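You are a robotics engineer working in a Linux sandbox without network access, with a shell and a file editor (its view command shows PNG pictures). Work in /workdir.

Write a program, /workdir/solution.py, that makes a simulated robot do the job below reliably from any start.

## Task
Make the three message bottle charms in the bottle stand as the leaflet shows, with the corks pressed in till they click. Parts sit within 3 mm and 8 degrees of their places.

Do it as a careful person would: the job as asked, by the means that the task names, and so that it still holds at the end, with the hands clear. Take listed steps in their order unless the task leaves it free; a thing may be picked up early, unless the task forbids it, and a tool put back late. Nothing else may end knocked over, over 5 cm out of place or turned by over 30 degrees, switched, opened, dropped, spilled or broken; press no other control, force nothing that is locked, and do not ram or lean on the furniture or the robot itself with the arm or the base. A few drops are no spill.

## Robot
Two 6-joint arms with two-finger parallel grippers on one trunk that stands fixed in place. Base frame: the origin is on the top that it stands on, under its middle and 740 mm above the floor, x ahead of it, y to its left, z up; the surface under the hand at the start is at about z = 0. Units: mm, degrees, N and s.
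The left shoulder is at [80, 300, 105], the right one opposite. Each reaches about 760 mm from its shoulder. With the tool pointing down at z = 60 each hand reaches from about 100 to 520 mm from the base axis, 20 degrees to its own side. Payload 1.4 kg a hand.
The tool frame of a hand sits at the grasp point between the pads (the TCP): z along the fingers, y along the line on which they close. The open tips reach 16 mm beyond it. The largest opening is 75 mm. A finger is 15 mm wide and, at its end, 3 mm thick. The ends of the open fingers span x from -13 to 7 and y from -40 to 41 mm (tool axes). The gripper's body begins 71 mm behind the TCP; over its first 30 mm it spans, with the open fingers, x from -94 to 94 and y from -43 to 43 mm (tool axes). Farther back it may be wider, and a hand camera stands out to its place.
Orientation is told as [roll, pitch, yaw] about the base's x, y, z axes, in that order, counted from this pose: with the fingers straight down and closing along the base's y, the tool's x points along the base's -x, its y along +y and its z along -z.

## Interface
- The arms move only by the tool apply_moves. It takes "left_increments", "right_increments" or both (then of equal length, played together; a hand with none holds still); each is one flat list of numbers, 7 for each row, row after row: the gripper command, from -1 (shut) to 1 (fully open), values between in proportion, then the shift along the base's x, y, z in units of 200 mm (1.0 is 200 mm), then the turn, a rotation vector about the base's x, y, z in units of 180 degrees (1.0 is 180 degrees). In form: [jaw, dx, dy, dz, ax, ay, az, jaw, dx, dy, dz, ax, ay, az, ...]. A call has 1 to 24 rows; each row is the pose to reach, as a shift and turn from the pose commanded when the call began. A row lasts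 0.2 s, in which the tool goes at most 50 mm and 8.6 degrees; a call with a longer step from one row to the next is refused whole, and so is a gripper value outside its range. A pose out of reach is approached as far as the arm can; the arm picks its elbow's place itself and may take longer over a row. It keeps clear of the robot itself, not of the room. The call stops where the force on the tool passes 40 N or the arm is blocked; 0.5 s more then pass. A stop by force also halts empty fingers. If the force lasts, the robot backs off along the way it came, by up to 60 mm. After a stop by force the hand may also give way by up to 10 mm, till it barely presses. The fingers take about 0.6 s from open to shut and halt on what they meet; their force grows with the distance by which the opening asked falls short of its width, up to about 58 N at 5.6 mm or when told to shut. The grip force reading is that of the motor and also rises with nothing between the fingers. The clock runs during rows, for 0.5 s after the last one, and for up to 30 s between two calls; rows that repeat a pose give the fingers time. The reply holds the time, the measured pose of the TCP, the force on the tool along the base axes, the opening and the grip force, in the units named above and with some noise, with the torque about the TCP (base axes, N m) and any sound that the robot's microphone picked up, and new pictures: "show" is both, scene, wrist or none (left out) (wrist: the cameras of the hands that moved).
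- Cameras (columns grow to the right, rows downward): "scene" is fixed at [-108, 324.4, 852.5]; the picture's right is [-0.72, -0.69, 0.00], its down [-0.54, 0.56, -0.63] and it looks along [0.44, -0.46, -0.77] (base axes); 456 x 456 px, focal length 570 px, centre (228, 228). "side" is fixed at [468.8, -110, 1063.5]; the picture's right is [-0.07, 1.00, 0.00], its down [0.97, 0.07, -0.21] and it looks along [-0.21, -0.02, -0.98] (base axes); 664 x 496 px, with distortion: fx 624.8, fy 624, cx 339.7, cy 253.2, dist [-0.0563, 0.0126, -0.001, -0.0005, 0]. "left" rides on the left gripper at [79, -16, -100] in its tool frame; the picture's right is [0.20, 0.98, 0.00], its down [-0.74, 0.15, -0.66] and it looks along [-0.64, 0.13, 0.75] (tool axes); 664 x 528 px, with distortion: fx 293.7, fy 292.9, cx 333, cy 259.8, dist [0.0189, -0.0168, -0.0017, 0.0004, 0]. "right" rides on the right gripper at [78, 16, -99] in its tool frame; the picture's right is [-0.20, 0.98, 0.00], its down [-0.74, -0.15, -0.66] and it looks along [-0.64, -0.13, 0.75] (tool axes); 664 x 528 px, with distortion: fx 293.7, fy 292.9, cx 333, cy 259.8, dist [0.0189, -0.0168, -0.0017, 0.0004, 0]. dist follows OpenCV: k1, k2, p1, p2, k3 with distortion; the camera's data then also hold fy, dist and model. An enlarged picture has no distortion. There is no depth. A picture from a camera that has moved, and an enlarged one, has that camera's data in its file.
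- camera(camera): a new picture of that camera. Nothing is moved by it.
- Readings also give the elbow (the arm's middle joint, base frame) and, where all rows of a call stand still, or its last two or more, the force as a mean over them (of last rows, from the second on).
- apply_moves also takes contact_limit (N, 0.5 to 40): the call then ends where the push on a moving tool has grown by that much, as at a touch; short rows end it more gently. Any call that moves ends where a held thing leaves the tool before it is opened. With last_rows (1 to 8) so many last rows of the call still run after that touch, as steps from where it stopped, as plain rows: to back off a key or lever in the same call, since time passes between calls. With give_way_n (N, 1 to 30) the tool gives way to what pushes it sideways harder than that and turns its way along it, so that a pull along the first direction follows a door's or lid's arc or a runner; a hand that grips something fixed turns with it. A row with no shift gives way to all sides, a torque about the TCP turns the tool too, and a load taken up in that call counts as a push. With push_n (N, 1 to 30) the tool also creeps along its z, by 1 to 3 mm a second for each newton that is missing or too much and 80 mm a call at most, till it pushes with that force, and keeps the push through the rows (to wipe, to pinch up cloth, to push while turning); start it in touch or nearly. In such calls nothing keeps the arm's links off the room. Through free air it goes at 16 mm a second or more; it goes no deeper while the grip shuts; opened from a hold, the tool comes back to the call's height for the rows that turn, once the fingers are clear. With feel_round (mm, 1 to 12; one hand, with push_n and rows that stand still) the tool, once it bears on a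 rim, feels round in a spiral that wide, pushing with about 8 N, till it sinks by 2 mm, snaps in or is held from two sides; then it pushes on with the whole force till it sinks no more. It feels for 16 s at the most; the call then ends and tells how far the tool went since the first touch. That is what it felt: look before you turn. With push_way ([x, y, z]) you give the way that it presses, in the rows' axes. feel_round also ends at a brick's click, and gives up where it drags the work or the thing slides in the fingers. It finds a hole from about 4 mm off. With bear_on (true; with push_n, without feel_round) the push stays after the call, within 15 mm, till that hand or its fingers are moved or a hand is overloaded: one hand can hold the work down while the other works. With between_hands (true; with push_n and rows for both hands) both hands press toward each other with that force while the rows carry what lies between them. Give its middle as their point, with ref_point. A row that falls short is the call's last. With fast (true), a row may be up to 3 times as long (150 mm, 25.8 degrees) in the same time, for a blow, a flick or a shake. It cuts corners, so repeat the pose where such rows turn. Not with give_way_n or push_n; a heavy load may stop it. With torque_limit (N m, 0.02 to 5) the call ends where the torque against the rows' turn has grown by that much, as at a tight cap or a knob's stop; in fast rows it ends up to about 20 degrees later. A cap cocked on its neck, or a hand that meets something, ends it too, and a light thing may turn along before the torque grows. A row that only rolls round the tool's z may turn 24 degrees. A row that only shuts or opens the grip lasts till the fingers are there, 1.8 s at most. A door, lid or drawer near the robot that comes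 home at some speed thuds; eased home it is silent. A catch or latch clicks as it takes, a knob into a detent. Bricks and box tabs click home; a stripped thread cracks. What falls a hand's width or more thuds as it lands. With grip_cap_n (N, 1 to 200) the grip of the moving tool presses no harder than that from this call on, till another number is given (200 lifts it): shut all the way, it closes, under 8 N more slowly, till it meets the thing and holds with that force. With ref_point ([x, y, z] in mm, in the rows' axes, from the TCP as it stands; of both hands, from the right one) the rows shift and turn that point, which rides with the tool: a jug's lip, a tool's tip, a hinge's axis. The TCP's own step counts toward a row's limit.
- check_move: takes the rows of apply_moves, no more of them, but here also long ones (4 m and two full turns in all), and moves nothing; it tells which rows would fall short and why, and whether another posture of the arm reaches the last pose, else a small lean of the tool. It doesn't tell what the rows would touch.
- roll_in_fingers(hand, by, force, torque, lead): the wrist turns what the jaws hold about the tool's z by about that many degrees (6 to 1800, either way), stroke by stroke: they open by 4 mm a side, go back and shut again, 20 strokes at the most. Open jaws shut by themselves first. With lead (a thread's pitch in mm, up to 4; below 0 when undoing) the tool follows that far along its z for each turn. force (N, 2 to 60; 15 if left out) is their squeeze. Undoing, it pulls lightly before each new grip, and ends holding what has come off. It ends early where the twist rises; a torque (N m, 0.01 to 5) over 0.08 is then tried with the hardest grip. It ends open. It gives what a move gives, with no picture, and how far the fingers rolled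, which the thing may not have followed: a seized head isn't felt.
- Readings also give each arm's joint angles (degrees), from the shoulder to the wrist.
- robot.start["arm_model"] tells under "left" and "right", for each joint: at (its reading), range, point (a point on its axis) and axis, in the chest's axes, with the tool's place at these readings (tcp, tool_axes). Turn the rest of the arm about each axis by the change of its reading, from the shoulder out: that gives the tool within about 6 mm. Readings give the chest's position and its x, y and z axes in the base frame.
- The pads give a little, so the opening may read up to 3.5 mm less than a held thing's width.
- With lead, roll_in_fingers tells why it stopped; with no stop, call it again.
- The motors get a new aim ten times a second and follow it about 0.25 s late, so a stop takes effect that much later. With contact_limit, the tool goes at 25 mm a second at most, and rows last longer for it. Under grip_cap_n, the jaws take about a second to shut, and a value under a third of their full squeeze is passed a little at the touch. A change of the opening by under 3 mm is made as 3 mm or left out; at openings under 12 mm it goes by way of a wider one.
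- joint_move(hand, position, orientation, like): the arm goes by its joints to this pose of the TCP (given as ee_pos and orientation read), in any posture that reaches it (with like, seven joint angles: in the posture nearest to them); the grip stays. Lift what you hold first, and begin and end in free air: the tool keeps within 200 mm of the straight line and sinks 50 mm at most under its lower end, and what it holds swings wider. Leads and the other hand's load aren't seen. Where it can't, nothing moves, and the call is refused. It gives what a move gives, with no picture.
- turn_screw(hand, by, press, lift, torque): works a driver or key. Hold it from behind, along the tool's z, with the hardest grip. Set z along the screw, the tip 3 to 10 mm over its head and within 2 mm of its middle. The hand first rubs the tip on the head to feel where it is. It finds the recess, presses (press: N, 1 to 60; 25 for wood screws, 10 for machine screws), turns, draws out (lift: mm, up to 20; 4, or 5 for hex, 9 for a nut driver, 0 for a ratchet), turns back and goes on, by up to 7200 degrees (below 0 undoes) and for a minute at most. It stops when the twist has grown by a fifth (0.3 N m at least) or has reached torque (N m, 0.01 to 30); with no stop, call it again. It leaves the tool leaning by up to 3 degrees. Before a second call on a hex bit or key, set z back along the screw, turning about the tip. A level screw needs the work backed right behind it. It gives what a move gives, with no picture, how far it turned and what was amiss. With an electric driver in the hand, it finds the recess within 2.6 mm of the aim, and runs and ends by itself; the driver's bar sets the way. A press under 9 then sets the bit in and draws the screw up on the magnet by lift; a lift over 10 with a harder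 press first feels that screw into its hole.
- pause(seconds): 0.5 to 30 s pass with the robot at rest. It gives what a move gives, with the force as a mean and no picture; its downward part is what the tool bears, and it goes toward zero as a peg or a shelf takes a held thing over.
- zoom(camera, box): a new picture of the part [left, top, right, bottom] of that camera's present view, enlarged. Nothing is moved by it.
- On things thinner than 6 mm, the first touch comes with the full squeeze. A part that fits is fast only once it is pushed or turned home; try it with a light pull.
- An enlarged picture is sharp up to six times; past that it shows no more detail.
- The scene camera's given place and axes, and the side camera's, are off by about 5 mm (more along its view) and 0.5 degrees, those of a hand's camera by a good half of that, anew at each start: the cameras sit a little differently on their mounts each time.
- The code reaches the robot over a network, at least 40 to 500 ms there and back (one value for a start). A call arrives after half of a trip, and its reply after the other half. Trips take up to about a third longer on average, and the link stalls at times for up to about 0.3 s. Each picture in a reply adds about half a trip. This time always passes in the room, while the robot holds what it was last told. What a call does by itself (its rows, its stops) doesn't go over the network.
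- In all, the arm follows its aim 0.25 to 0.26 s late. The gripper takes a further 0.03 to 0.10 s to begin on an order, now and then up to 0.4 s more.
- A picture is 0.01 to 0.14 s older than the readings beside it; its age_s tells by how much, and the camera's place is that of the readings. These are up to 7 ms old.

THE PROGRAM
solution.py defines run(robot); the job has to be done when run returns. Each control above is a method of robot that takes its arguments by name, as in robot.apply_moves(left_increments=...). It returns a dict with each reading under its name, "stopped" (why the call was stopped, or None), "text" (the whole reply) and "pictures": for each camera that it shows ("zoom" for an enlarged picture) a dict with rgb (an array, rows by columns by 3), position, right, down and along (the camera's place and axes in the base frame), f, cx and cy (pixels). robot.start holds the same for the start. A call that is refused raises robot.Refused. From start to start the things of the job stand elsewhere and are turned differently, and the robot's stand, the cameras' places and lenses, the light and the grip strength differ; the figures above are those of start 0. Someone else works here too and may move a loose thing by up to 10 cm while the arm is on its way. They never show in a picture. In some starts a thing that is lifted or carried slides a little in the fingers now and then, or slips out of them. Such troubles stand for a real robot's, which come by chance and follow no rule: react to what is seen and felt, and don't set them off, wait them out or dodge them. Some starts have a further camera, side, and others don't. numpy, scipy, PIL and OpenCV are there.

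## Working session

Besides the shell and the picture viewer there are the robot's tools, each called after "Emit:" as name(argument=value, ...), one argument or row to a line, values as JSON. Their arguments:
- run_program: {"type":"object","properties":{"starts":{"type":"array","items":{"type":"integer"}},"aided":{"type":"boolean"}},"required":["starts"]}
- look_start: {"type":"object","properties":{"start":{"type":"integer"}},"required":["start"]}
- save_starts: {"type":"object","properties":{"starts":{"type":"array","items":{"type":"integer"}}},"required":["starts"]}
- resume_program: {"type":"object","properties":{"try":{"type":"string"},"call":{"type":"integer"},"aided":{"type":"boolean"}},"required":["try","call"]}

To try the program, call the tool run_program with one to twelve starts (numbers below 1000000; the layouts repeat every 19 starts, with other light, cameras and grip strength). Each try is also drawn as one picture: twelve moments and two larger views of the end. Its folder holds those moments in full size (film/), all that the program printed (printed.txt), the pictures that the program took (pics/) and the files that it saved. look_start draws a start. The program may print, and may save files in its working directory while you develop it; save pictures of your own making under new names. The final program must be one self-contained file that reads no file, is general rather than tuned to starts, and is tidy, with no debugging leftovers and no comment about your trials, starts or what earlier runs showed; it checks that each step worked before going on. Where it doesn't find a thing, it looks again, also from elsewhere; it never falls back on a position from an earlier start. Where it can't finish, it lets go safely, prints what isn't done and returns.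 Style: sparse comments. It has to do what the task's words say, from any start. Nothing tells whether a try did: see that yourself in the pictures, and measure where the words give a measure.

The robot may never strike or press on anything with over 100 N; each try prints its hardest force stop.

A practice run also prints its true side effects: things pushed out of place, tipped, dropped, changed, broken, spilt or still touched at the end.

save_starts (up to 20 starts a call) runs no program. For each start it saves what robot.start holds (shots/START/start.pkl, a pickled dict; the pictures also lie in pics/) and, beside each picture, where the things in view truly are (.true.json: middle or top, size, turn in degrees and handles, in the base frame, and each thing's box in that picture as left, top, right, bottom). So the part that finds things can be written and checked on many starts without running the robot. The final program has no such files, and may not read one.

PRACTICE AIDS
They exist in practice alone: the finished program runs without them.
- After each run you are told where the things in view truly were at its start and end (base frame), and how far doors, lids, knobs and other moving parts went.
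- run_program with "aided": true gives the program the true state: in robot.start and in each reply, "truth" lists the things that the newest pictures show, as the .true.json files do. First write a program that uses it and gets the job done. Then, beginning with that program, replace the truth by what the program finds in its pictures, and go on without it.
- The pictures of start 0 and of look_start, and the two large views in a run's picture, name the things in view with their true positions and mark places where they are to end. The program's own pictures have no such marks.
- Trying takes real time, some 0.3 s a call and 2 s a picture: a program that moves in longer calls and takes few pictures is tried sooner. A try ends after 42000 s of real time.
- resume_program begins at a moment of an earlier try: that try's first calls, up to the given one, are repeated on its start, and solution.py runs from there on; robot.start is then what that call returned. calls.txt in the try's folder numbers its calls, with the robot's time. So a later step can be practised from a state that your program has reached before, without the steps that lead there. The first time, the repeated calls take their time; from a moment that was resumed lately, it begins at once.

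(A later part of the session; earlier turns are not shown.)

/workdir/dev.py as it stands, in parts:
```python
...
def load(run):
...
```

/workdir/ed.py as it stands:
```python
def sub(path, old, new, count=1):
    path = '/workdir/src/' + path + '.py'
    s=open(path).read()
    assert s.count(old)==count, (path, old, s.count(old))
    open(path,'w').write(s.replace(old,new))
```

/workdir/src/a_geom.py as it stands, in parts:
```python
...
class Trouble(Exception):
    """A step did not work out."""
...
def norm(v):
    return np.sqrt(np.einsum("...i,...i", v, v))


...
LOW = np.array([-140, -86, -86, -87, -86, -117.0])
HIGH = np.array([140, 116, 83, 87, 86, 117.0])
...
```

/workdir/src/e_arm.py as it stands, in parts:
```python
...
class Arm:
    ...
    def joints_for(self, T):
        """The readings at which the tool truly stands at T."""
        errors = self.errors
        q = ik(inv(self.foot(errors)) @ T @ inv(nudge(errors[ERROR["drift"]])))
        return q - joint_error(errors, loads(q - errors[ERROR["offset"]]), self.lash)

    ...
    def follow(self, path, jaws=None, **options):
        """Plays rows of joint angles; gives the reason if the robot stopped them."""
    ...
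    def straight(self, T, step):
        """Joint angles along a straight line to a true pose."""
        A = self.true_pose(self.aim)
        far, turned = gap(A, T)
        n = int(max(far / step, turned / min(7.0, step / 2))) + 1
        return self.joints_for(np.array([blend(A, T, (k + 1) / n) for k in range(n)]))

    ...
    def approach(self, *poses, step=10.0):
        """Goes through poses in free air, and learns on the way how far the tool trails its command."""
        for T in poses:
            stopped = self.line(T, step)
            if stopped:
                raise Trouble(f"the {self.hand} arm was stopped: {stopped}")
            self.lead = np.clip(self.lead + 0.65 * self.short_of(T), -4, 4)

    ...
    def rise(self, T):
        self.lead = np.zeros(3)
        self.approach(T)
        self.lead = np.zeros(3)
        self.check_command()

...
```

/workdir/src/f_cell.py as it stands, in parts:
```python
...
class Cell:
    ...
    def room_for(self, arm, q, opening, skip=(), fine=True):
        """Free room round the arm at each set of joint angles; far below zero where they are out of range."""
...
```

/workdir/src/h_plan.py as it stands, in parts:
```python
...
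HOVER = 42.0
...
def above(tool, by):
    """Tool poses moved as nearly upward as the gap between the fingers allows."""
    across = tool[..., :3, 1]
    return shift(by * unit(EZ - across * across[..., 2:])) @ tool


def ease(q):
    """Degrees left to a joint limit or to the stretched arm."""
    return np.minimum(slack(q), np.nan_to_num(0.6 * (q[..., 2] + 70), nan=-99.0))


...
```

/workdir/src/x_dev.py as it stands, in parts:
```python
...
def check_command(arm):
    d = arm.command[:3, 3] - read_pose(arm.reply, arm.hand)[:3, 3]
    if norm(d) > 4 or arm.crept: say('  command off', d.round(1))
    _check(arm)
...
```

```bash
cd /workdir; cat src/g_sight.py; cat src/x_dev.py src/x_exp.py; cat bench.py
```

```text
# ---------------------------------------------------------------- keeping track of parts

COUNTS = {"bottle": 3, "cork": 3, **{colour: 1 for colour in CHROMA}}
LEVELS = (STAND_TOP, 20.0, 18.0, FELT_Z, 0.0)
FLOORS = (STAND_FLOOR, BOARD[2])


def new_part(look):
    kind = "pearl" if look in PEARLS else "scroll" if look in CHROMA else look
    return Part(kind, look if look in CHROMA else None, np.eye(4))


def off_ray(view, point, other):
    """Distance of a point from the line of sight to another."""
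    return norm(np.cross(unit(other - view.eye), point - view.eye))


class Watch(Cell):
    """Finds the loose parts and keeps their poses up to date."""

    def __init__(self, robot):
        super().__init__(robot)
        self.rejected, self.last_seen, self.installed = [], {}, {}

    def missing(self):
        return [look for look, count in COUNTS.items() if sum(part.look == look for part in self.parts) < count]

    def look(self, arm):
        """A wide picture; the parts, and the pictures of them, keep their places beside the nearest fixture."""
        before = self.estimate.places()
        view = super().look(arm)
        for part in self.parts:
            name = "stand" if part.home is not None else min(before, key=lambda name: norm(part.place - before[name][:3, 3]))
            change = self.estimate.place(name) @ inv(before[name])
            if part.home is not None or norm(move(change, part.place) - part.place) < 12:
                part.T = change @ part.T
                if part.view is not None:
                    part.view.T = change @ part.view.T
        return view

    @staticmethod
    def zoom(arm, wide, *balls):
        """An enlarged picture that holds some balls, each given as (middle, radius)."""
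        ring = bearing(np.arange(0, 360, 30.0))
        return arm.enlarge(wide, np.vstack([point + half * ring @ along_axis(point - wide.eye).T for point, half in balls]))

    def resting(self, part, view, point, axis, along=0.0):
        """The pose of a part that rests on something, with one point of its axis in the line of sight to a point."""
        ray = unit(point - view.eye)
        for level in LEVELS:
            place = view.eye + ray * (level + part.depth(axis) + along * axis[2] - view.eye[2]) / ray[2] - along * axis
            if self.ground(place) > level - 0.6:
                break
        return pose(along_axis(axis), place)

    def holes(self):
        """The mouth, radius and floor height of every hole."""
        return [(move(place, (x, y, top)), radius, STAND_FLOOR if name == "stand" else BOARD[2])
                for name, place in self.estimate.places().items() for y, _, _, top, xs, radius in RACKS[name] for x in xs]

    def seat(self, part):
        """Uses that a part stands or lies on a level face, where its fitted pose agrees with that."""
        def impose(k, error, doubt):
            gain = part.P @ k / (k @ part.P @ k + doubt ** 2)
            part.T, part.P = shifted(part.T, gain * error), part.P - np.outer(gain, k @ part.P)

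        ends = self.ground(move(part.T, np.outer([-0.7, 0, 0.7], EZ * part.reach)))
        if abs(part.axis[2]) > 0.993:
            for k in (0, 1):
                impose(np.eye(6)[3 + k], np.degrees(np.cross(part.axis, EZ * np.sign(part.axis[2]))[k]), 0.05)
        elif abs(part.axis[2]) < 0.09 and np.ptp(ends) < 1:
            impose(np.r_[0, 0, 0, unit(np.cross(EZ, part.axis))], np.degrees(part.axis[2]), 0.3)
        pts = move(part.T, part.points())
        low = pts[pts[:, 2] < pts[:, 2].min() + 1.0].mean(0)
        low[2] = part.place[2] - part.depth(part.axis)
        doubt = part.P[:3, 2] / (part.P[2, 2] + 0.25 ** 2)
        errors = [level - low[2] for level in {*LEVELS, *FLOORS, *self.supports(part, low)}
                  if np.isclose(self.supports(part, low + doubt * (level - low[2])), level).any()]
        error = min(errors, key=abs, default=-99)
        if -1.5 - 3 * math.sqrt(part.P[2, 2]) < error < 1.5 + 5 * math.sqrt(part.P[2, 2]):
            impose(np.eye(6)[2], error, 0.25)

    def supports(self, part, low):
        """The heights that a part's lowest point may have at some place."""
        heights = list(self.ground(low + grid([-3, 3], [-3, 3], [0])))
        for mouth, radius, floor in self.holes():
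            if norm((low - mouth)[:2]) < 6 and part.axis[2] > 0.99:
                heights += [floor] if radius > part.radius else [mouth[2] - 8] * (part.kind == "cork")
        return heights

    def identify(self, arm, wide, look, point, direction):
        """Takes an enlarged picture of a spotted place; gives the part that is there, if any."""
        part = new_part(look)
        if direction is EZ:
            poses = [self.resting(part, wide, point, EZ, 29.0)]
        else:
            across = None if direction is None else np.cross(direction, point - wide.eye)
            poses = [self.resting(part, wide, point, axis) for axis in part.axes(across)]
        reach = 18 if part.kind == "bottle" and direction is not EZ else 8
        scores, places = part.slide(wide, poses, reach)
        if scores.max() < 0.25:
            return None
        view = self.zoom(arm, wide, (places[scores.argmax()], part.reach + 18))
        quality, part.T, part.P = part.locate(view, poses, reach, spread(5, 8))
        if not part.plausible(view, part.T, quality) or any(other.distance(part.place) < 0 for other in self.parts):
            return None
        part.score, part.view = quality, view
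        self.seat(part)
        return part

    def scan(self, arm, wide, middle, half):
        """Adds the parts that a wide picture shows round a point and that are not known yet."""
        self.cloth.carve(wide)
        holes = [mouth for mouth, _, _ in self.holes()]
        for strength, look, point, direction in spot(wide, COUNTS, middle, half):
            wanted = look in self.missing()
            known = [part for part in self.parts if part.look == look or part.home is not None or not wanted]
            line = point + unit(wide.eye - point) * np.arange(-25, 90, 4.0)[:, None]
            if (any(part.distance(line).min() < 5 for part in known) or self.behind_leaflet(point) > 3
                    or (look == "cork" and min(off_ray(wide, hole, point) for hole in holes) < 9)
                    or (not wanted and strength < (0.62 if look == "cork" else 0.48))
                    or sum(look == name and norm(point - at) < 12 for name, at in self.rejected) >= (3 if wanted else 1)):
                continue
            part = self.identify(arm, wide, look, point, direction)
            if part is None:
                self.rejected.append((look, point))
            else:
                self.parts.append(part)

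    def survey(self, wanted, near=None):
        """Looks over the table, beginning near a point, till the wanted parts are found."""
        stand = self.estimate.place("stand")
        stops = [("right", (300, 40)), ("right", (120, 100)), ("right", (-100, 100)), ("left", (-200, 60)), ("left", (-380, 130)),
                 ("right", (420, 120)), ("right", (380, -40)), ("right", (150, -60)), ("right", (0, 170)), ("right", (-120, -60)),
                 ("left", (-380, -30)), ("left", (-250, 200))]
        stops = [(self.arms[hand], move(stand, (*at, 0))) for hand, at in stops]
        if near is not None:
            stops = [(self.nearest_arm(near), near * (1, 1, 0))] + sorted(stops, key=lambda stop: norm(stop[1] - near))
        for k, (arm, target) in enumerate(stops * 2):
            if not set(wanted) & set(self.missing()) and (near is not None or k >= 5):
                return
            wide = self.look_at(arm, target, 330 if k < len(stops) else 270, slant=30 if k < len(stops) else 12)
            if wide is not None:
                self.scan(arm, wide, wide.eye, 420)

    def nearest_arm(self, point):
        return min(self.arms.values(), key=lambda arm: norm(point - arm.base[:3, 3]) + 60 * arm.side)

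    def inspect(self, part):
        """Fits a part afresh in a close picture, together with its last one; forgets it if it isn't there."""
        across = None if part.view is None else part.place - part.view.eye
        for slant in (28, 42, 12):
            for arm in (self.nearest_arm(part.place), self.other(self.nearest_arm(part.place))):
                wide = self.look_at(arm, part.place, 200, slant=slant, across=across)
                if wide is not None:
                    break
            else:
                continue
            view = self.zoom(arm, wide, (part.place, part.reach + 16))
            axes = part.axes()
            if part.kind == "bottle":
                axes = axes[(np.abs(axes @ part.axis) > 0.92) | (axes[:, 2] == 1)]
            poses = [part.T] + [pose(along_axis(axis, part.T[:3, :3]), part.place) for axis in axes]
            quality, T, P = part.locate(view, poses, 9, spread(5, 8), part.view)
            if part.plausible(view, T, quality):
                part.T, part.P, part.score, part.view, part.sure = T, P, quality, view, True
                self.seat(part)
                twins = [other for other in self.parts if other is not part and other.distance(part.place) < 0]
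                if any(other.home is not None for other in twins):
                    break
                self.parts = [other for other in self.parts if other not in twins]
                self.scan(arm, wide, part.place, 130)
                return True
            if quality < 0.35 and slant != 28:
                break
        self.forget(part)
        return False

    def weed(self):
        """Where more parts of a sort are known than there are, takes a closer look at the least clear ones."""
        for look, count in COUNTS.items():
            for _ in range(4):
                alike = [part for part in self.parts if part.look == look]
                doubtful = [part for part in alike if not part.sure and part.home is None]
                if len(alike) > count and doubtful:
                    self.inspect(min(doubtful, key=lambda part: part.score))

    def forget(self, part):
        self.parts = [other for other in self.parts if other is not part]
        self.rejected, self.last_seen[part.look] = [], part.place

    def follow_up(self, part, view, reach=5):
        """Corrects a part's pose by one more picture; tells whether it is still there."""
        start = pose(part.T[:3, :3], part.slide(view, [part.T], reach)[1][0])
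        share, T, P = part.fit(view, part.T, part.P + spread(0.8, 1.0), start)
        quality = (share + part.agreement(view, T)) / 2
        if quality < 0.4:
            return False
        part.T, part.P, part.view = T, P, view
        return True

    def gauge(self, arm, view):
        """Measures how the held part sits between the fingers."""
        part, tool = arm.held, view.T @ inv(arm.lens)
        pad, part.shaded = shift((0, 0, 10)), True
        turns = [0] if part.kind == "pearl" else [0, *np.arange(-90, -1, 5.0), *np.arange(5, 91, 5.0)]
        poses = [tool @ pad @ pose(turn(EY, a)) @ inv(pad) @ arm.grasp for a in turns]
        scores, places = part.slide(view, poses, 9)
        likely = dict.fromkeys([0, *np.argsort(0.002 * np.abs(turns) - scores)[:3]])
        axes, quality, T = np.kron(np.eye(2), tool[:3, :3]), 0.0, None
        for k, start in [(0, poses[0])] + [(k, pose(poses[k][:3, :3], places[k])) for k in likely]:
            slid = max(0.8, norm(start[:3, 3] - poses[k][:3, 3]))
            share, fitted, _ = part.fit(view, poses[k], axes @ spread((slid, 0.6, slid), (1.0, 4, 1.0)) @ axes.T, start)
            score = (share + part.agreement(view, fitted)) / 2
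            if score > quality + 0.02:
                quality, T = score, fitted
        part.shaded = False
        if quality < 0.3:
            raise Trouble(f"the {part} does not show in the fingers")
        part.T, arm.grasp = T, inv(tool) @ T
        return quality


import pickle, time, traceback
np.set_printoptions(precision=2, suppress=True, linewidth=200)
DEV = dict(views=[], robot=None, n=0, k=-1, things=[], fits=[], t0=time.time())
LOGF = open('log.txt', 'w')
def say(*a):
    print('[%d %ds]' % (DEV['n'], time.time() - DEV['t0']), *a, file=LOGF, flush=True)
def note_truth(truth):
    if isinstance(truth, dict): truth = truth.get('things') or sum([v.get('things', v) if isinstance(v, dict) else v for v in truth.values()], [])
    DEV['truth'] = truth
    for t in truth:
        many = t['name'] in ('charm bottle', 'cork stopper')
        DEV['things'] = [o for o in DEV['things'] if o['name'] != t['name'] or (many and norm(np.subtract(o['centre'], t['centre'])) > 15)] + [t]
class Spy:
    def __init__(s, robot):
        s._r = robot; s.start = robot.start; s.Refused = robot.Refused
        if robot.start.get('truth'): note_truth(robot.start['truth'])
    def __getattr__(s, name):
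        f = getattr(s._r, name)
        def call(**kw):
            r = f(**kw); DEV['n'] += 1
            if r.get('pictures'): DEV['pic'] = list(r['pictures'].values())[0]; DEV['k'] += len(r['pictures'])
            if r.get('truth'): note_truth(r['truth'])
            if r.get('stopped'): say('STOP', r['stopped'])
            for l in r['text'].split('\n'):
                if l.split(':')[0].split('_')[0] not in ('clock', 'left', 'right', 'chest position', 'chest axes') and name not in ('camera', 'zoom') and l.strip() and 'joints allow' not in l: say('TEXT', l[:300])
            return r
        return call
def keep(view, arm, tag):
    view.k = len(DEV['views'])
    DEV['views'].append(dict(n=DEV['n'], k=DEV['k'], things=list(DEV['things']), leaflet=DEV.get('leaflet'), tag=tag, hand=arm.hand, pic={k: v for k, v in DEV['pic'].items() if k != 'rgb'}, T=view.T.copy(), lens=arm.lens,
        opening=arm.opening, places=arm.estimate.places(), truth=DEV.get('truth'), q=arm.q.copy(), tool=arm.tool, gains=view.gains, grasp=arm.grasp.copy() if arm.held else None))
def after(cls, name):
    def wrap_(g):
        f = getattr(cls, name)
        def h(*a, **k):
            t = time.time(); r = f(*a, **k); DEV['dt'] = time.time() - t; g(r, *a, **k); return r
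        setattr(cls, name, h)
    return wrap_
_look = Cell.look
def look(self, arm):
    before = arm.tool @ arm.lens; DEV['leaflet'] = self.leaflet; DEV['cell'] = self
    v = _look(self, arm); keep(v, arm, 'wide')
    say('look', 'v%d' % v.k, arm.hand, arm.q.round(), [m[:2] for m in v.matched], 'inno', np.array(gap(before, v.T)))
    return v
Cell.look = look
@after(Arm, 'enlarge')
def _(v, self, *a, **k): keep(v, self, 'zoom')
def true_of(part, T):
    cell = DEV['cell']; word = {'cork': 'stopper'}.get(part.kind, part.kind)
    ts = [t for t in DEV.get('truth') or [] if t['name'].endswith(word) and t['name'].startswith(part.colour or '')]
    if not ts: return ''
    G = gauge(cell); t = min(ts, key=lambda t: norm(move(G, t['centre']) - T[:3, 3]))
    return 'err %s tilt %.0f/%s' % ((T[:3, 3] - move(G, t['centre'])).round(1), angle(T[:3, 2], EZ), t['tilt'])
def gauge(cell):
    A = []; B = []
    for t in DEV['things']:
        for n in RACKS:
            if n.split()[0] in t['name'] and n.split()[-1] in t['name'] and (n == 'stand') == ('stand' in t['name']):
                A.append(t['centre'][:2]); B.append(cell.estimate[n][:2])
    if not A: return np.eye(4)
    A, B = np.array(A), np.array(B); a, b = A - A.mean(0), B - B.mean(0)
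    th = np.degrees(np.arctan2((a[:, 0] * b[:, 1] - a[:, 1] * b[:, 0]).sum(), (a * b).sum()))
    return flat(*B.mean(0), th) @ flat(*-A.mean(0), 0)
def fitted(tag, part, view, T, text):
    DEV['fits'].append(dict(tag=tag, kind=part.kind, colour=part.colour, view=view.k, T=T.copy(), text=text, n=DEV['n']))
    say(tag, 'f%d' % (len(DEV['fits']) - 1), part, T[:3, 3].round(1), T[:3, 2].round(2), text, true_of(part, T))
@after(Part, 'plausible')
def _(r, part, view, T, quality): fitted('seen' if r else 'NOT', part, view, T, 'q%.2f c%.2f m%.3f k%.1f' % (quality, *part.colouring(view, T), part.marks(view, T)))
@after(Watch, 'follow_up')
def _(r, self, part, view, *a, **k): fitted('follow' if r else 'NOFOLLOW', part, view, part.T, '')
@after(Watch, 'gauge')
def _(r, self, arm, view): fitted('gauge', arm.held, view, arm.held.T, 'q%.2f at %s ax %s' % (r, arm.grasp[:3, 3].round(1), arm.grasp[:3, 2].round(2)))
@after(Watch, 'seat')
def _(r, self, part): say('   seated', part.place.round(1), true_of(part, part.T))
@after(Arm, 'line')
def _(r, arm, T, step=15.0, **k): say('  line', arm.hand, 'left', (arm.tool[:3, 3] - T[:3, 3]).round(2), '%.2f' % gap(arm.tool, T)[1], 'F', arm.force.round(1), 'w', arm.opening)
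@after(Arm, 'set_opening')
def _(r, arm, mm, *a, **k): say('  jaw', mm, k, arm.opening, arm.reply[arm.hand + '_grasp_force'])
@after(Part, 'eyelet')
def _(r, part, view): say('  eyelet', heading(r[0][:3, 0]).round(1), '%.2f' % r[1])
@after(Arm, 'push')
def _(r, arm, n): say('  push', n, 'F', arm.force.round(1), 'z %.1f' % arm.tool[2, 3], 'snapped' if arm.snapped else '')
@after(Arm, 'ease_off')
def _(r, arm): say('  eased', 'F', arm.force.round(1), 'z %.1f' % arm.tool[2, 3])
_check = Arm.check_command
def check_command(arm):
    d = arm.command[:3, 3] - read_pose(arm.reply, arm.hand)[:3, 3]
    if norm(d) > 4 or arm.crept: say('  command off', d.round(1))
    _check(arm)
Arm.check_command = check_command
@after(Job, 'peer')
def _(v, self, slot): say('PEER', slot, 'v%d' % v.k, 'slant %.0f' % angle(v.eye - self.mouth('bottle', slot), EZ), sorted(k for k, s in self.installed if s == slot))
def attempt(self, step, *a):
    name = step.__name__ + ' ' + ' '.join(str(getattr(x, 'hand', x)) for x in a)
    try:
        self.free_hands()
        if step.__name__ in ('install', 'align'): snapshot(self, 's%d' % DEV['n']); say('BEGIN', name, 'clock', max(arm.reply['clock'] for arm in self.arms.values()))
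        step(*a)
    except Trouble as e:
        say('TROUBLE', name, e); snapshot(self, 't%d' % DEV['n']); print('T%d' % DEV['n'], name, e)
    except Exception:
        say('CRASH', traceback.format_exc()); print('CRASH', name)
        DEV['crashes'] = DEV.get('crashes', 0) + 1
        if DEV['crashes'] > 2: finish(); raise SystemExit
    if step.__name__ == 'install': finish()
Job.attempt = attempt
_plan = Planner.plan
def plan(self, part, slot):
    t = time.time(); p = _plan(self, part, slot)
    if True:
        if p is None: say('PLAN', part, 'NONE'); snapshot(self, 'noplan%d' % DEV['n'])
        else:
            g = inv(p.pick.tool) @ part.T
            say('PLAN', part, part.place.round(), part.axis.round(2), p.arm.hand, 'home' if p.target is None else 'up' if p.target.poses[0][2, 2] > .9 else 'relay', 'cost %.0f' % p.cost, 'at', g[:3, 3].round(1), 'lean %.0f' % np.degrees(np.arctan2(-g[0, 2], -g[2, 2])), 'open', p.pick.opening, '%.0fs' % (time.time() - t))
    return p
Planner.plan = plan
def snapshot(cell, name):
    parts = [dict(p.__dict__, view=p.view.k if p.view is not None else None) for p in cell.parts]
    pickle.dump(dict(parts=parts, x=cell.estimate.x, P=cell.estimate.P, leaflet=cell.leaflet, pro=cell.cloth.pro.astype(np.int16), con=cell.cloth.con.astype(np.int16), n=DEV['n'], aligned=cell.aligned, last_seen=cell.last_seen, held={h: cell.parts.index(a.held) if a.held in cell.parts else None for h, a in cell.arms.items()},
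        arms={h: {k: v for k, v in a.__dict__.items() if k not in ('robot', 'estimate', 'held', 'reply')} for h, a in cell.arms.items()}), open(name + '.pkl', 'wb'))
def finish():
    pickle.dump(DEV['views'], open('views.pkl', 'wb')); pickle.dump(DEV['fits'], open('fits.pkl', 'wb'))

_run = run
def run(robot):
    try: _run(Spy(robot))
    finally: say('END'); finish()
# bench.py seed n kind: random lying parts on real layouts -> plans and ways
from dev import *
def cells():
    out=[]
    for f in sorted(glob.glob('runs/01[34]*/state.pkl')): out.append((os.path.dirname(f),'state'))
    return out
def ways(cell,part,plan,slot):
    arm=plan.arm; arm.q=PARKED.copy(); arm.command=arm.base@fk(arm.q); arm.held=None
    arm.reply=dict(arm.reply,**{arm.hand+'_gripper_width':plan.pick.opening})
    q=arm.joints_for(above(plan.pick.tool,HOVER))
    if cell.way(arm,q) is None: return 'NOWAY1'
    arm.q=q; arm.command=arm.base@fk(q); arm.grasp=inv(plan.pick.tool)@part.T; arm.held=part
    if part.kind=='pearl': arm.grasp=as_held(part,arm.grasp)
    arm.reply=dict(arm.reply,**{arm.hand+'_gripper_width':2*part.radius})
    hold=cell.putting(arm,part,arm.grasp,plan.target or cell.in_stand(part,arm.grasp,slot))
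    r='NOPUT' if hold is None else 'NOWAY2' if cell.way(arm,arm.joints_for(above(hold.tool,HOVER))) is None else 'ok'
    arm.held=None; return r
def setup(seed,kind):
    rng=np.random.default_rng(seed); C=cells(); cell=restore(*C[seed%len(C)])
    for p in cell.parts: p.__dict__.setdefault('sure',False)
    if kind!='bottle':
        cell.parts=[p for p in cell.parts if p.kind!='bottle' and (kind!='cork' or p.kind=='cork' or p.colour=='purple')]
        for slot in range(3):
            b=Part('bottle',None,shift(cell.mouth('bottle',slot)+EZ*19)); b.home=slot; cell.parts.append(b); cell.installed['bottle',slot]=b
    part=[p for p in cell.parts if p.kind==kind and p.colour!='purple'][0]
    board=cell.estimate.place('bottle board' if kind in('bottle','cork') else 'scroll board')
    while True:
        at=move(board,(rng.uniform(-150,150),rng.uniform(-110,190),0)); axis=EZ if kind=='pearl' else bearing(rng.uniform(0,360))
        part.T=pose(along_axis(axis),at+EZ*(cell.ground(at)+part.depth(axis)+0.1))
        pts=move(part.T,np.vstack([part.points()]+[rings(((z,part.radius),),30) for z in np.linspace(-1,1,7)*(part.reach-6)*(kind=='bottle')]))
        if cell.ground(at)<10 and cell.distance(pts,[part],cloth=0).min()>0: return cell,part
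if __name__=='__main__':
    kind=sys.argv[3]; tally=collections.Counter()
    for seed in range(int(sys.argv[1]),int(sys.argv[1])+int(sys.argv[2])):
        cell,part=setup(seed,kind); t=time.time(); plan=cell.plan(part,1); t=time.time()-t
        what='NONE' if plan is None else ('home' if plan.target is None else 'up' if plan.target.poses[0][2,2]>.9 else 'relay')+' '+ways(cell,part,plan,1)
        tally[what]+=1; tally['t']+=t
        if 'NO' in what or t>25:
            own=move(inv(cell.estimate.place('bottle board' if kind in('bottle','cork') else 'scroll board')),part.place)
            print(seed,what,part.place.round(),part.axis.round(2),'own',own.round(),'%.0fs'%t,flush=True)
    print(dict(tally))
```

```bash
cd /workdir; cat src/a_geom.py | sed -n 1,178p | grep -n "def \|^[A-Z_]* =" ; cat dev.py; cat t36.py
```

```text
21:def norm(v):
25:def unit(v):
30:def turn(axis, degrees):
38:def rot(degrees):
42:def rotvec(R):
46:def pose(R=None, p=(0, 0, 0)):
53:def shift(p):
57:def nudge(six):
61:def inv(T):
66:def move(T, pts):
73:def gap(A, B):
78:def blend(A, B, t):
82:def flat(x, y, yaw, z=0.0):
86:def wrap(a, period=360.0):
90:def heading(v):
94:def bearing(degrees):
99:def angle(a, b):
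103:def grid(*axes):
107:def slope(f, x, h=1e-3):
116:AXES = np.array([EZ, EY, EY, EY, -EZ, EX])
117:PIVOTS = np.array([[0, 0, 0], [20, 0, 105], [20, 0, 369], [265, 0, 429], [339, 0, 429], [339, 0, 429.0]])
118:TWISTS = np.array([pose(np.cross(np.eye(3), axis), np.cross(point, axis)) - np.diag([0, 0, 0, 1]) for axis, point in zip(AXES, PIVOTS)])
119:TOOL = pose(np.array([-EZ, EY, EX]).T, (505.3, 0, 385))
120:CENTRES = np.array([[0, 0, 60], [20, 0, 237], [150, 0, 420], [330, 0, 460], [360, 0, 429], [440, 0, 425.0]])
121:MASSES = np.array([0, 1.4, 1.0, 0.45, 0.4, 0.7])
122:LOW = np.array([-140, -86, -86, -87, -86, -117.0])
123:HIGH = np.array([140, 116, 83, 87, 86, 117.0])
124:DOWN = np.diag([-1.0, 1.0, -1.0])
127:def links(q):
133:def fk(q):
137:def ik(T):
155:def slack(q):
160:def loads(q):
171:def read_pose(reply, hand):
176:def tool_frame(yaw, lean=0.0, side=0.0):
# loads the library part of the program and a run's saved views
import pickle,glob,json,os,sys,time
import numpy as np,cv2
from mont import mont
for f in sorted(glob.glob('/workdir/src/[a-w]_*.py')): exec(compile(open(f).read(),f,'exec'))
np.set_printoptions(precision=2,suppress=True,linewidth=200)
def load(run):
    V=pickle.load(open(f'/workdir/runs/{run}/views.pkl','rb'))
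    files=[f for f in sorted(glob.glob(f'/workdir/runs/{run}/pics/*.png')) if not os.path.basename(f).startswith('000')]
    if not glob.glob(f'/workdir/runs/{run}/pics/000*'): files=files[1:]
    for k,d in enumerate(V):
        d['file']=files[d.get('k',k)]
    if 'gains' not in V[0]:
        for hand in ('left','right'):
            g=tint(V,hand)
            for d in V:
                if d['hand']==hand: d['gains']=g
    return V
def tint(V,hand):
    out=[]
    for d in V:
        if d['hand']==hand and d['tag']=='wide' and len(out)<1000:
            v=view_of(d)
            for n,P in d['places'].items():
                if n!='stand':
                    uv=v.pixels(move(P,grid(np.arange(-100,100,10),[-110,-90,0,10,110],[8]))); c=sample(v.rgb,uv)[v.sees(uv)]
                    out+=list(c[:,1:2]/c)
    return np.median(out,0)
def draw(v,part,T,size=200,half=None):
    half=half or part.reach+6
    p=Patch(v,T[:3,3],half,size/2/half); im=bgr(p); im=np.clip(im*(130/max(np.median(im),40)),0,255).astype(np.uint8)
    own,uv,n,w=part_edges(p,T,part.kind)
    for a in uv: cv2.circle(im,tuple(np.round(a*8).astype(int).tolist()),5,(0,0,255),-1,cv2.LINE_AA,3)
    return im[:size,:size].copy()
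def label(im,*lines):
    for k,l in enumerate(lines): cv2.putText(im,l,(2,12+13*k),0,.42,(0,0,0),3); cv2.putText(im,l,(2,12+13*k),0,.42,(255,255,255),1)
    return im
def view_of(d):
    rgb=cv2.imread(d['file'])[...,::-1]
    v=View(dict(d['pic'],rgb=rgb)); v.T=d['T']; v.gains=np.float32(d.get('gains',(1,1,1)))
    for s in fingers(d['opening'])+BODY: v.hide(move(v.T@inv(d['lens']),s),1)
    return v
def bgr(v): return np.clip(v.rgb[...,::-1],0,255).astype(np.uint8).copy()
def hull(im,v,pts,col,sc=1):
    uv=(v.pixels(pts)+0.5)*sc-0.5
    cv2.polylines(im,[cv2.convexHull(np.round(uv*8).astype(np.int32))],True,col,1,cv2.LINE_AA,3)
exec(open('/workdir/src/x_restore.py').read())
from bench import *
cell,part=setup(17,'bottle'); plan=cell.plan(part,1); arm=plan.arm
goal=arm.joints_for(above(plan.pick.tool,HOVER))
q=np.linspace(PARKED,goal,12); pts,r=arm.shape(arm.frames(q),33,True); d=cell.distance(pts)-r
print(np.c_[q,cell.room_for(arm,q,33),d.min(1),arm.true_pose(q)[:,:3,3]].round())
print(cell.other(arm).parked(ARM_BALLS+[(5,(440,0,410),115)]), fk(PARKED)[:3,3])
q=np.array([arm.joints_for(shift(EZ*z)@above(plan.pick.tool,HOVER)) for z in (0,20,40,60,80)]); print(cell.room_for(arm,q,33))
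```

```bash
cd /workdir; python3 t36.py; for s in 0 1 2 3 4 5 6 7 8 9 10 11 12 13 14 15 16 17 18; do python3 - <<EOF
import json,glob
f=glob.glob('/workdir/shots/$s/pics/*scene*.true.json')[0]
t=json.load(open(f)); t=t.get('things',t) if isinstance(t,dict) else t
print($s,[ (x['name'][:8],[round(v) for v in x['centre'][:2]]) for x in t if 'stand' in x['name'] or 'bottle' in x['name'] or 'cork' in x['name']])
EOF
done
```

```text
[[   0.  -25.   -5.   75.    0.    0.   99.  183.  286. -303.  319.]
 [   6.  -19.   -5.   70.    2.    2.  106.  192.  325. -279.  312.]
 [  12.  -14.   -6.   64.    4.    3.  109.  198.  360. -246.  302.]
 [  18.   -8.   -6.   59.    5.    5.  109.  200.  389. -206.  288.]
 [  24.   -2.   -7.   54.    7.    7.  110.  200.  412. -161.  270.]
 [  30.    3.   -7.   48.    9.    9.  109.  185.  427. -110.  248.]
 [  36.    9.   -8.   43.   11.   10.  108.  167.  434.  -57.  224.]
 [  42.   14.   -8.   38.   13.   12.  107.  157.  431.   -2.  196.]
 [  48.   20.   -9.   32.   14.   14.  106.  150.  419.   53.  166.]
 [  54.   26.   -9.   27.   16.   16.   62.  118.  397.  105.  133.]
 [  60.   31.  -10.   22.   18.   17.   16.   16.  367.  154.   98.]
 [  66.   37.  -10.   16.   20.   19.   12.   16.  328.  198.   61.]]
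[(array([231.92, 300.  , 495.39]), 42), (array([253.14, 300.  , 516.61]), 42), (array([183.13, 300.  , 501.76]), 42), (array([150.61, 300.  , 518.73]), 48), (array([ -9.61, 300.  , 426.23]), 38), (array([ 42.35, 300.  , 456.23]), 38), (array([ 94.31, 300.  , 486.23]), 38), (array([-31.57, 300.  , 344.27]), 60), (array([260.91, 300.  , 381.55]), 115)] [229.41   0.   317.7 ]
[ 12.07  -2.14 -14.99 -26.09 -35.  ]
0 [('charm bo', [416, 93]), ('charm bo', [331, 181]), ('charm bo', [331, 110]), ('cork sto', [321, -46]), ('cork sto', [391, -34]), ('cork sto', [410, 163])]
1 [('charm bo', [451, -36]), ('charm bo', [326, 144]), ('charm bo', [341, 29]), ('cork sto', [476, 215]), ('cork sto', [404, 143]), ('cork sto', [378, 66]), ('bottle s', [317, -197])]
2 [('charm bo', [326, 74]), ('charm bo', [395, 163]), ('charm bo', [344, -77]), ('cork sto', [442, 5]), ('cork sto', [527, 93]), ('cork sto', [316, 160])]
3 [('charm bo', [406, 96]), ('charm bo', [303, -101]), ('charm bo', [375, 143]), ('cork sto', [252, -97]), ('cork sto', [454, 86]), ('cork sto', [323, 118]), ('bottle c', [578, -278]), ('bottle s', [267, -247])]
4 [('charm bo', [366, 124]), ('charm bo', [313, 160]), ('charm bo', [294, -38]), ('cork sto', [347, 32]), ('cork sto', [470, 87]), ('cork sto', [476, -9]), ('bottle s', [317, -197]), ('bottle c', [624, -231])]
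5 [('charm bo', [240, -113]), ('charm bo', [396, 0]), ('charm bo', [349, -51]), ('cork sto', [239, 119]), ('cork sto', [268, -153]), ('cork sto', [335, 2])]
6 [('charm bo', [387, 68]), ('charm bo', [231, -76]), ('charm bo', [265, -27]), ('cork sto', [302, 146]), ('cork sto', [350, 202]), ('cork sto', [257, 140]), ('bottle c', [528, -257]), ('bottle s', [217, -197])]
7 [('charm bo', [382, 68]), ('charm bo', [348, 167]), ('charm bo', [405, 175]), ('cork sto', [472, -11]), ('cork sto', [468, 203]), ('cork sto', [482, 84])]
8 [('charm bo', [368, 173]), ('charm bo', [532, 105]), ('charm bo', [353, 33]), ('cork sto', [370, -37]), ('cork sto', [478, 21]), ('cork sto', [316, -43]), ('bottle s', [317, -197])]
9 [('charm bo', [317, -175]), ('charm bo', [375, -175]), ('charm bo', [246, 91]), ('cork sto', [345, 12]), ('cork sto', [341, -59]), ('cork sto', [238, 37]), ('bottle c', [527, -297]), ('bottle s', [217, -297])]
10 [('charm bo', [454, -75]), ('charm bo', [471, -46]), ('charm bo', [321, 33]), ('cork sto', [465, -197]), ('cork sto', [419, -13]), ('cork sto', [263, -139])]
11 [('charm bo', [296, -5]), ('charm bo', [306, 77]), ('charm bo', [383, 91]), ('cork sto', [368, -151]), ('cork sto', [458, -146]), ('cork sto', [255, -143])]
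12 [('charm bo', [522, 102]), ('charm bo', [433, -44]), ('charm bo', [325, -50]), ('cork sto', [418, 179]), ('cork sto', [355, 144]), ('cork sto', [462, 77])]
13 [('charm bo', [420, -13]), ('charm bo', [382, 181]), ('charm bo', [262, 120]), ('cork sto', [402, 86]), ('cork sto', [466, -57]), ('cork sto', [209, 125]), ('bottle c', [521, -321]), ('bottle s', [217, -247])]
14 [('charm bo', [417, -26]), ('charm bo', [374, -101]), ('charm bo', [349, 136]), ('cork sto', [340, -233]), ('cork sto', [459, 58]), ('cork sto', [238, -203])]
15 [('charm bo', [329, 154]), ('charm bo', [339, 20]), ('charm bo', [518, 112]), ('cork sto', [483, 138]), ('cork sto', [496, 45]), ('cork sto', [345, 85]), ('bottle s', [317, -197])]
16 [('charm bo', [539, 150]), ('charm bo', [328, -59]), ('charm bo', [320, 192]), ('cork sto', [472, 77]), ('cork sto', [539, 78]), ('cork sto', [382, -10]), ('bottle b', [363, 47])]
17 [('charm bo', [500, -47]), ('charm bo', [456, -15]), ('charm bo', [455, 70]), ('cork sto', [350, 33]), ('cork sto', [414, -74]), ('cork sto', [335, -62])]
18 [('charm bo', [335, -146]), ('charm bo', [382, 102]), ('charm bo', [274, -93]), ('cork sto', [235, -18]), ('cork sto', [205, -96]), ('cork sto', [359, 55]), ('bottle c', [523, -307]), ('bottle s', [217, -247])]
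```

```bash
cd /workdir; cp -r src bak/c6a; python3 - <<'EOF'
from ed import sub
sub('e_arm','PARKED = np.array([0, -25, -5, 75, 0, 0.0])','PARKED = np.array([0, -25, -28, 80, 0, 0.0])')
sub('f_cell','TABLE = (425, 672, -640)','TABLE = (425, 684, -640)')
sub('f_cell','''            if (tips[:, 2] < np.minimum(lowest, 100)).any():
                return -99.0
''','''            too_low = (np.minimum(lowest, 100) - tips[:, 2]).max()
''')
sub('f_cell','''            return free[free < need].min(initial=99.0)''','''            return free[free < need].min(initial=99.0 if too_low < 0 else 7 - too_low / 15)''')
sub('e_arm','''    def rise(self, T):
        self.lead = np.zeros(3)
        self.approach(T)
        self.lead = np.zeros(3)
        self.check_command()
''','''    def rise(self, T):
        """Goes up toward a pose as far as the joints allow."""
        path, self.lead = np.clip(self.straight(T, 10.0), LOW, HIGH), np.zeros(3)
        path = [self.aim, *path[np.isfinite(path).all(1)]]
        self.go_freely(path[1:] + path[-1:])

    def go_freely(self, path):
        stopped = self.follow(path)
        if stopped:
            raise Trouble(f"the {self.hand} arm was stopped: {stopped}")
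        self.check_command()
''')
sub('e_arm','''        stopped = self.follow(path + [q])
        if stopped:
            raise Trouble(f"the {self.hand} arm was stopped: {stopped}")
        self.check_command()
''','''        self.go_freely(path + [q])
''')
sub('h_plan','''        tools, q = tools[index], arm.joints_for(tools[index])
        spare = np.minimum(ease(q), ease(arm.joints_for(above(tools, HOVER + 8))) + 2)
        costs = costs[index] + 0.5 * np.maximum(15 - spare, 0) + 0.02 * np.abs(q[:, 3:] - (60, 0, 0)).sum(1)
''','''        tools = tools[index]
        q, hover = arm.joints_for(tools), arm.joints_for(above(tools, HOVER + 8))
        spare = np.minimum(ease(q), ease(hover) + 2)
        costs = costs[index] + 0.5 * np.maximum(15 - spare, 0) + 0.02 * np.abs(q[:, 3:] - (60, 0, 0)).sum(1)
        for tool in self.failed:
            costs = costs + 20 * ((norm(tools[:, :3, 3] - tool[:3, 3]) < 20) & ((tools[:, :3, :3] * tool[:3, :3]).sum((1, 2)) > 2.85))
''')
sub('h_plan','''            chunk, waiting, size = waiting[:size], waiting[size:], min(2 * size, 256)
''','''            chunk, waiting, size = waiting[:size], waiting[size:], min(2 * size, 256)
            chunk = chunk[self.room_for(arm, hover[chunk], openings[0], skip, fine=False) > 9]
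''')
sub('h_plan','''    """Chooses how a part is taken and where it is put next."""
''','''    """Chooses how a part is taken and where it is put next."""

    def __init__(self, robot):
        super().__init__(robot)
        self.failed = []
''')
EOF
cat src/x_restore.py; (python3 bench.py 0 40 bottle > b1.txt 2>&1 &) ; python3 bench.py 100 40 cork; sleep 20; cat b1.txt
```

```text
def restore(folder, name, robot=None):
    import pickle, glob, os
    S = pickle.load(open(f'{folder}/{name}.pkl', 'rb'))
    V = pickle.load(open(f'{folder}/views.pkl', 'rb'))
    files = [f for f in sorted(glob.glob(f'{folder}/pics/*.png')) if not os.path.basename(f).startswith('000')]
    def view(k):
        if k is None: return None
        d = V[k]; v = View(dict(d['pic'], rgb=cv2.imread(files[d['k']])[..., ::-1])); v.T = d['T']; v.gains = np.float32(d['gains']); v.k = k
        for s in fingers(d['opening']) + BODY: v.hide(move(v.T @ inv(d['lens']), s), 1)
        return v
    class R: start = pickle.load(open('/workdir/shots/1/start.pkl', 'rb'))
    cell = Job(R); cell.robot = robot
    cell.estimate.x, cell.estimate.P, cell.estimate.known = S['x'], S['P'], set(RACKS)
    cell.leaflet = S['leaflet']; cell.cloth.pro, cell.cloth.con = S['pro'].astype(float), S['con'].astype(float)
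    for d in S['parts']:
        p = Part(d['kind'], d['colour'], d['T']); p.__dict__.update(d); p.view = view(d['view']); cell.parts.append(p)
        if p.home is not None: cell.installed[p.kind, p.home] = p
    for h, a in cell.arms.items():
        a.__dict__.update(S['arms'][h]); a.robot = robot
        a.reply = dict(R.start, **{h + '_gripper_width': (a.jaw + 1) * 37.5})
        if S.get('held', {}).get(h) is not None: a.held = cell.parts[S['held'][h]]
    cell.n = S['n']; cell.aligned = S.get('aligned', set()); cell.last_seen = S.get('last_seen', {})
    return cell
106 up NOPUT [191. -67.  10.] [0.72 0.7  0.  ] own [145. -98.  10.] 2s
112 NONE [486. 173.  10.] [ 0.3  -0.95 -0.  ] own [-115.  143.   10.] 0s
{'up ok': 25, 't': 102.16841912269592, 'relay ok': 13, 'up NOPUT': 1, 'NONE': 1}
{'relay ok': 12, 't': 55.17898225784302, 'up ok': 13, 'home ok': 15}
```

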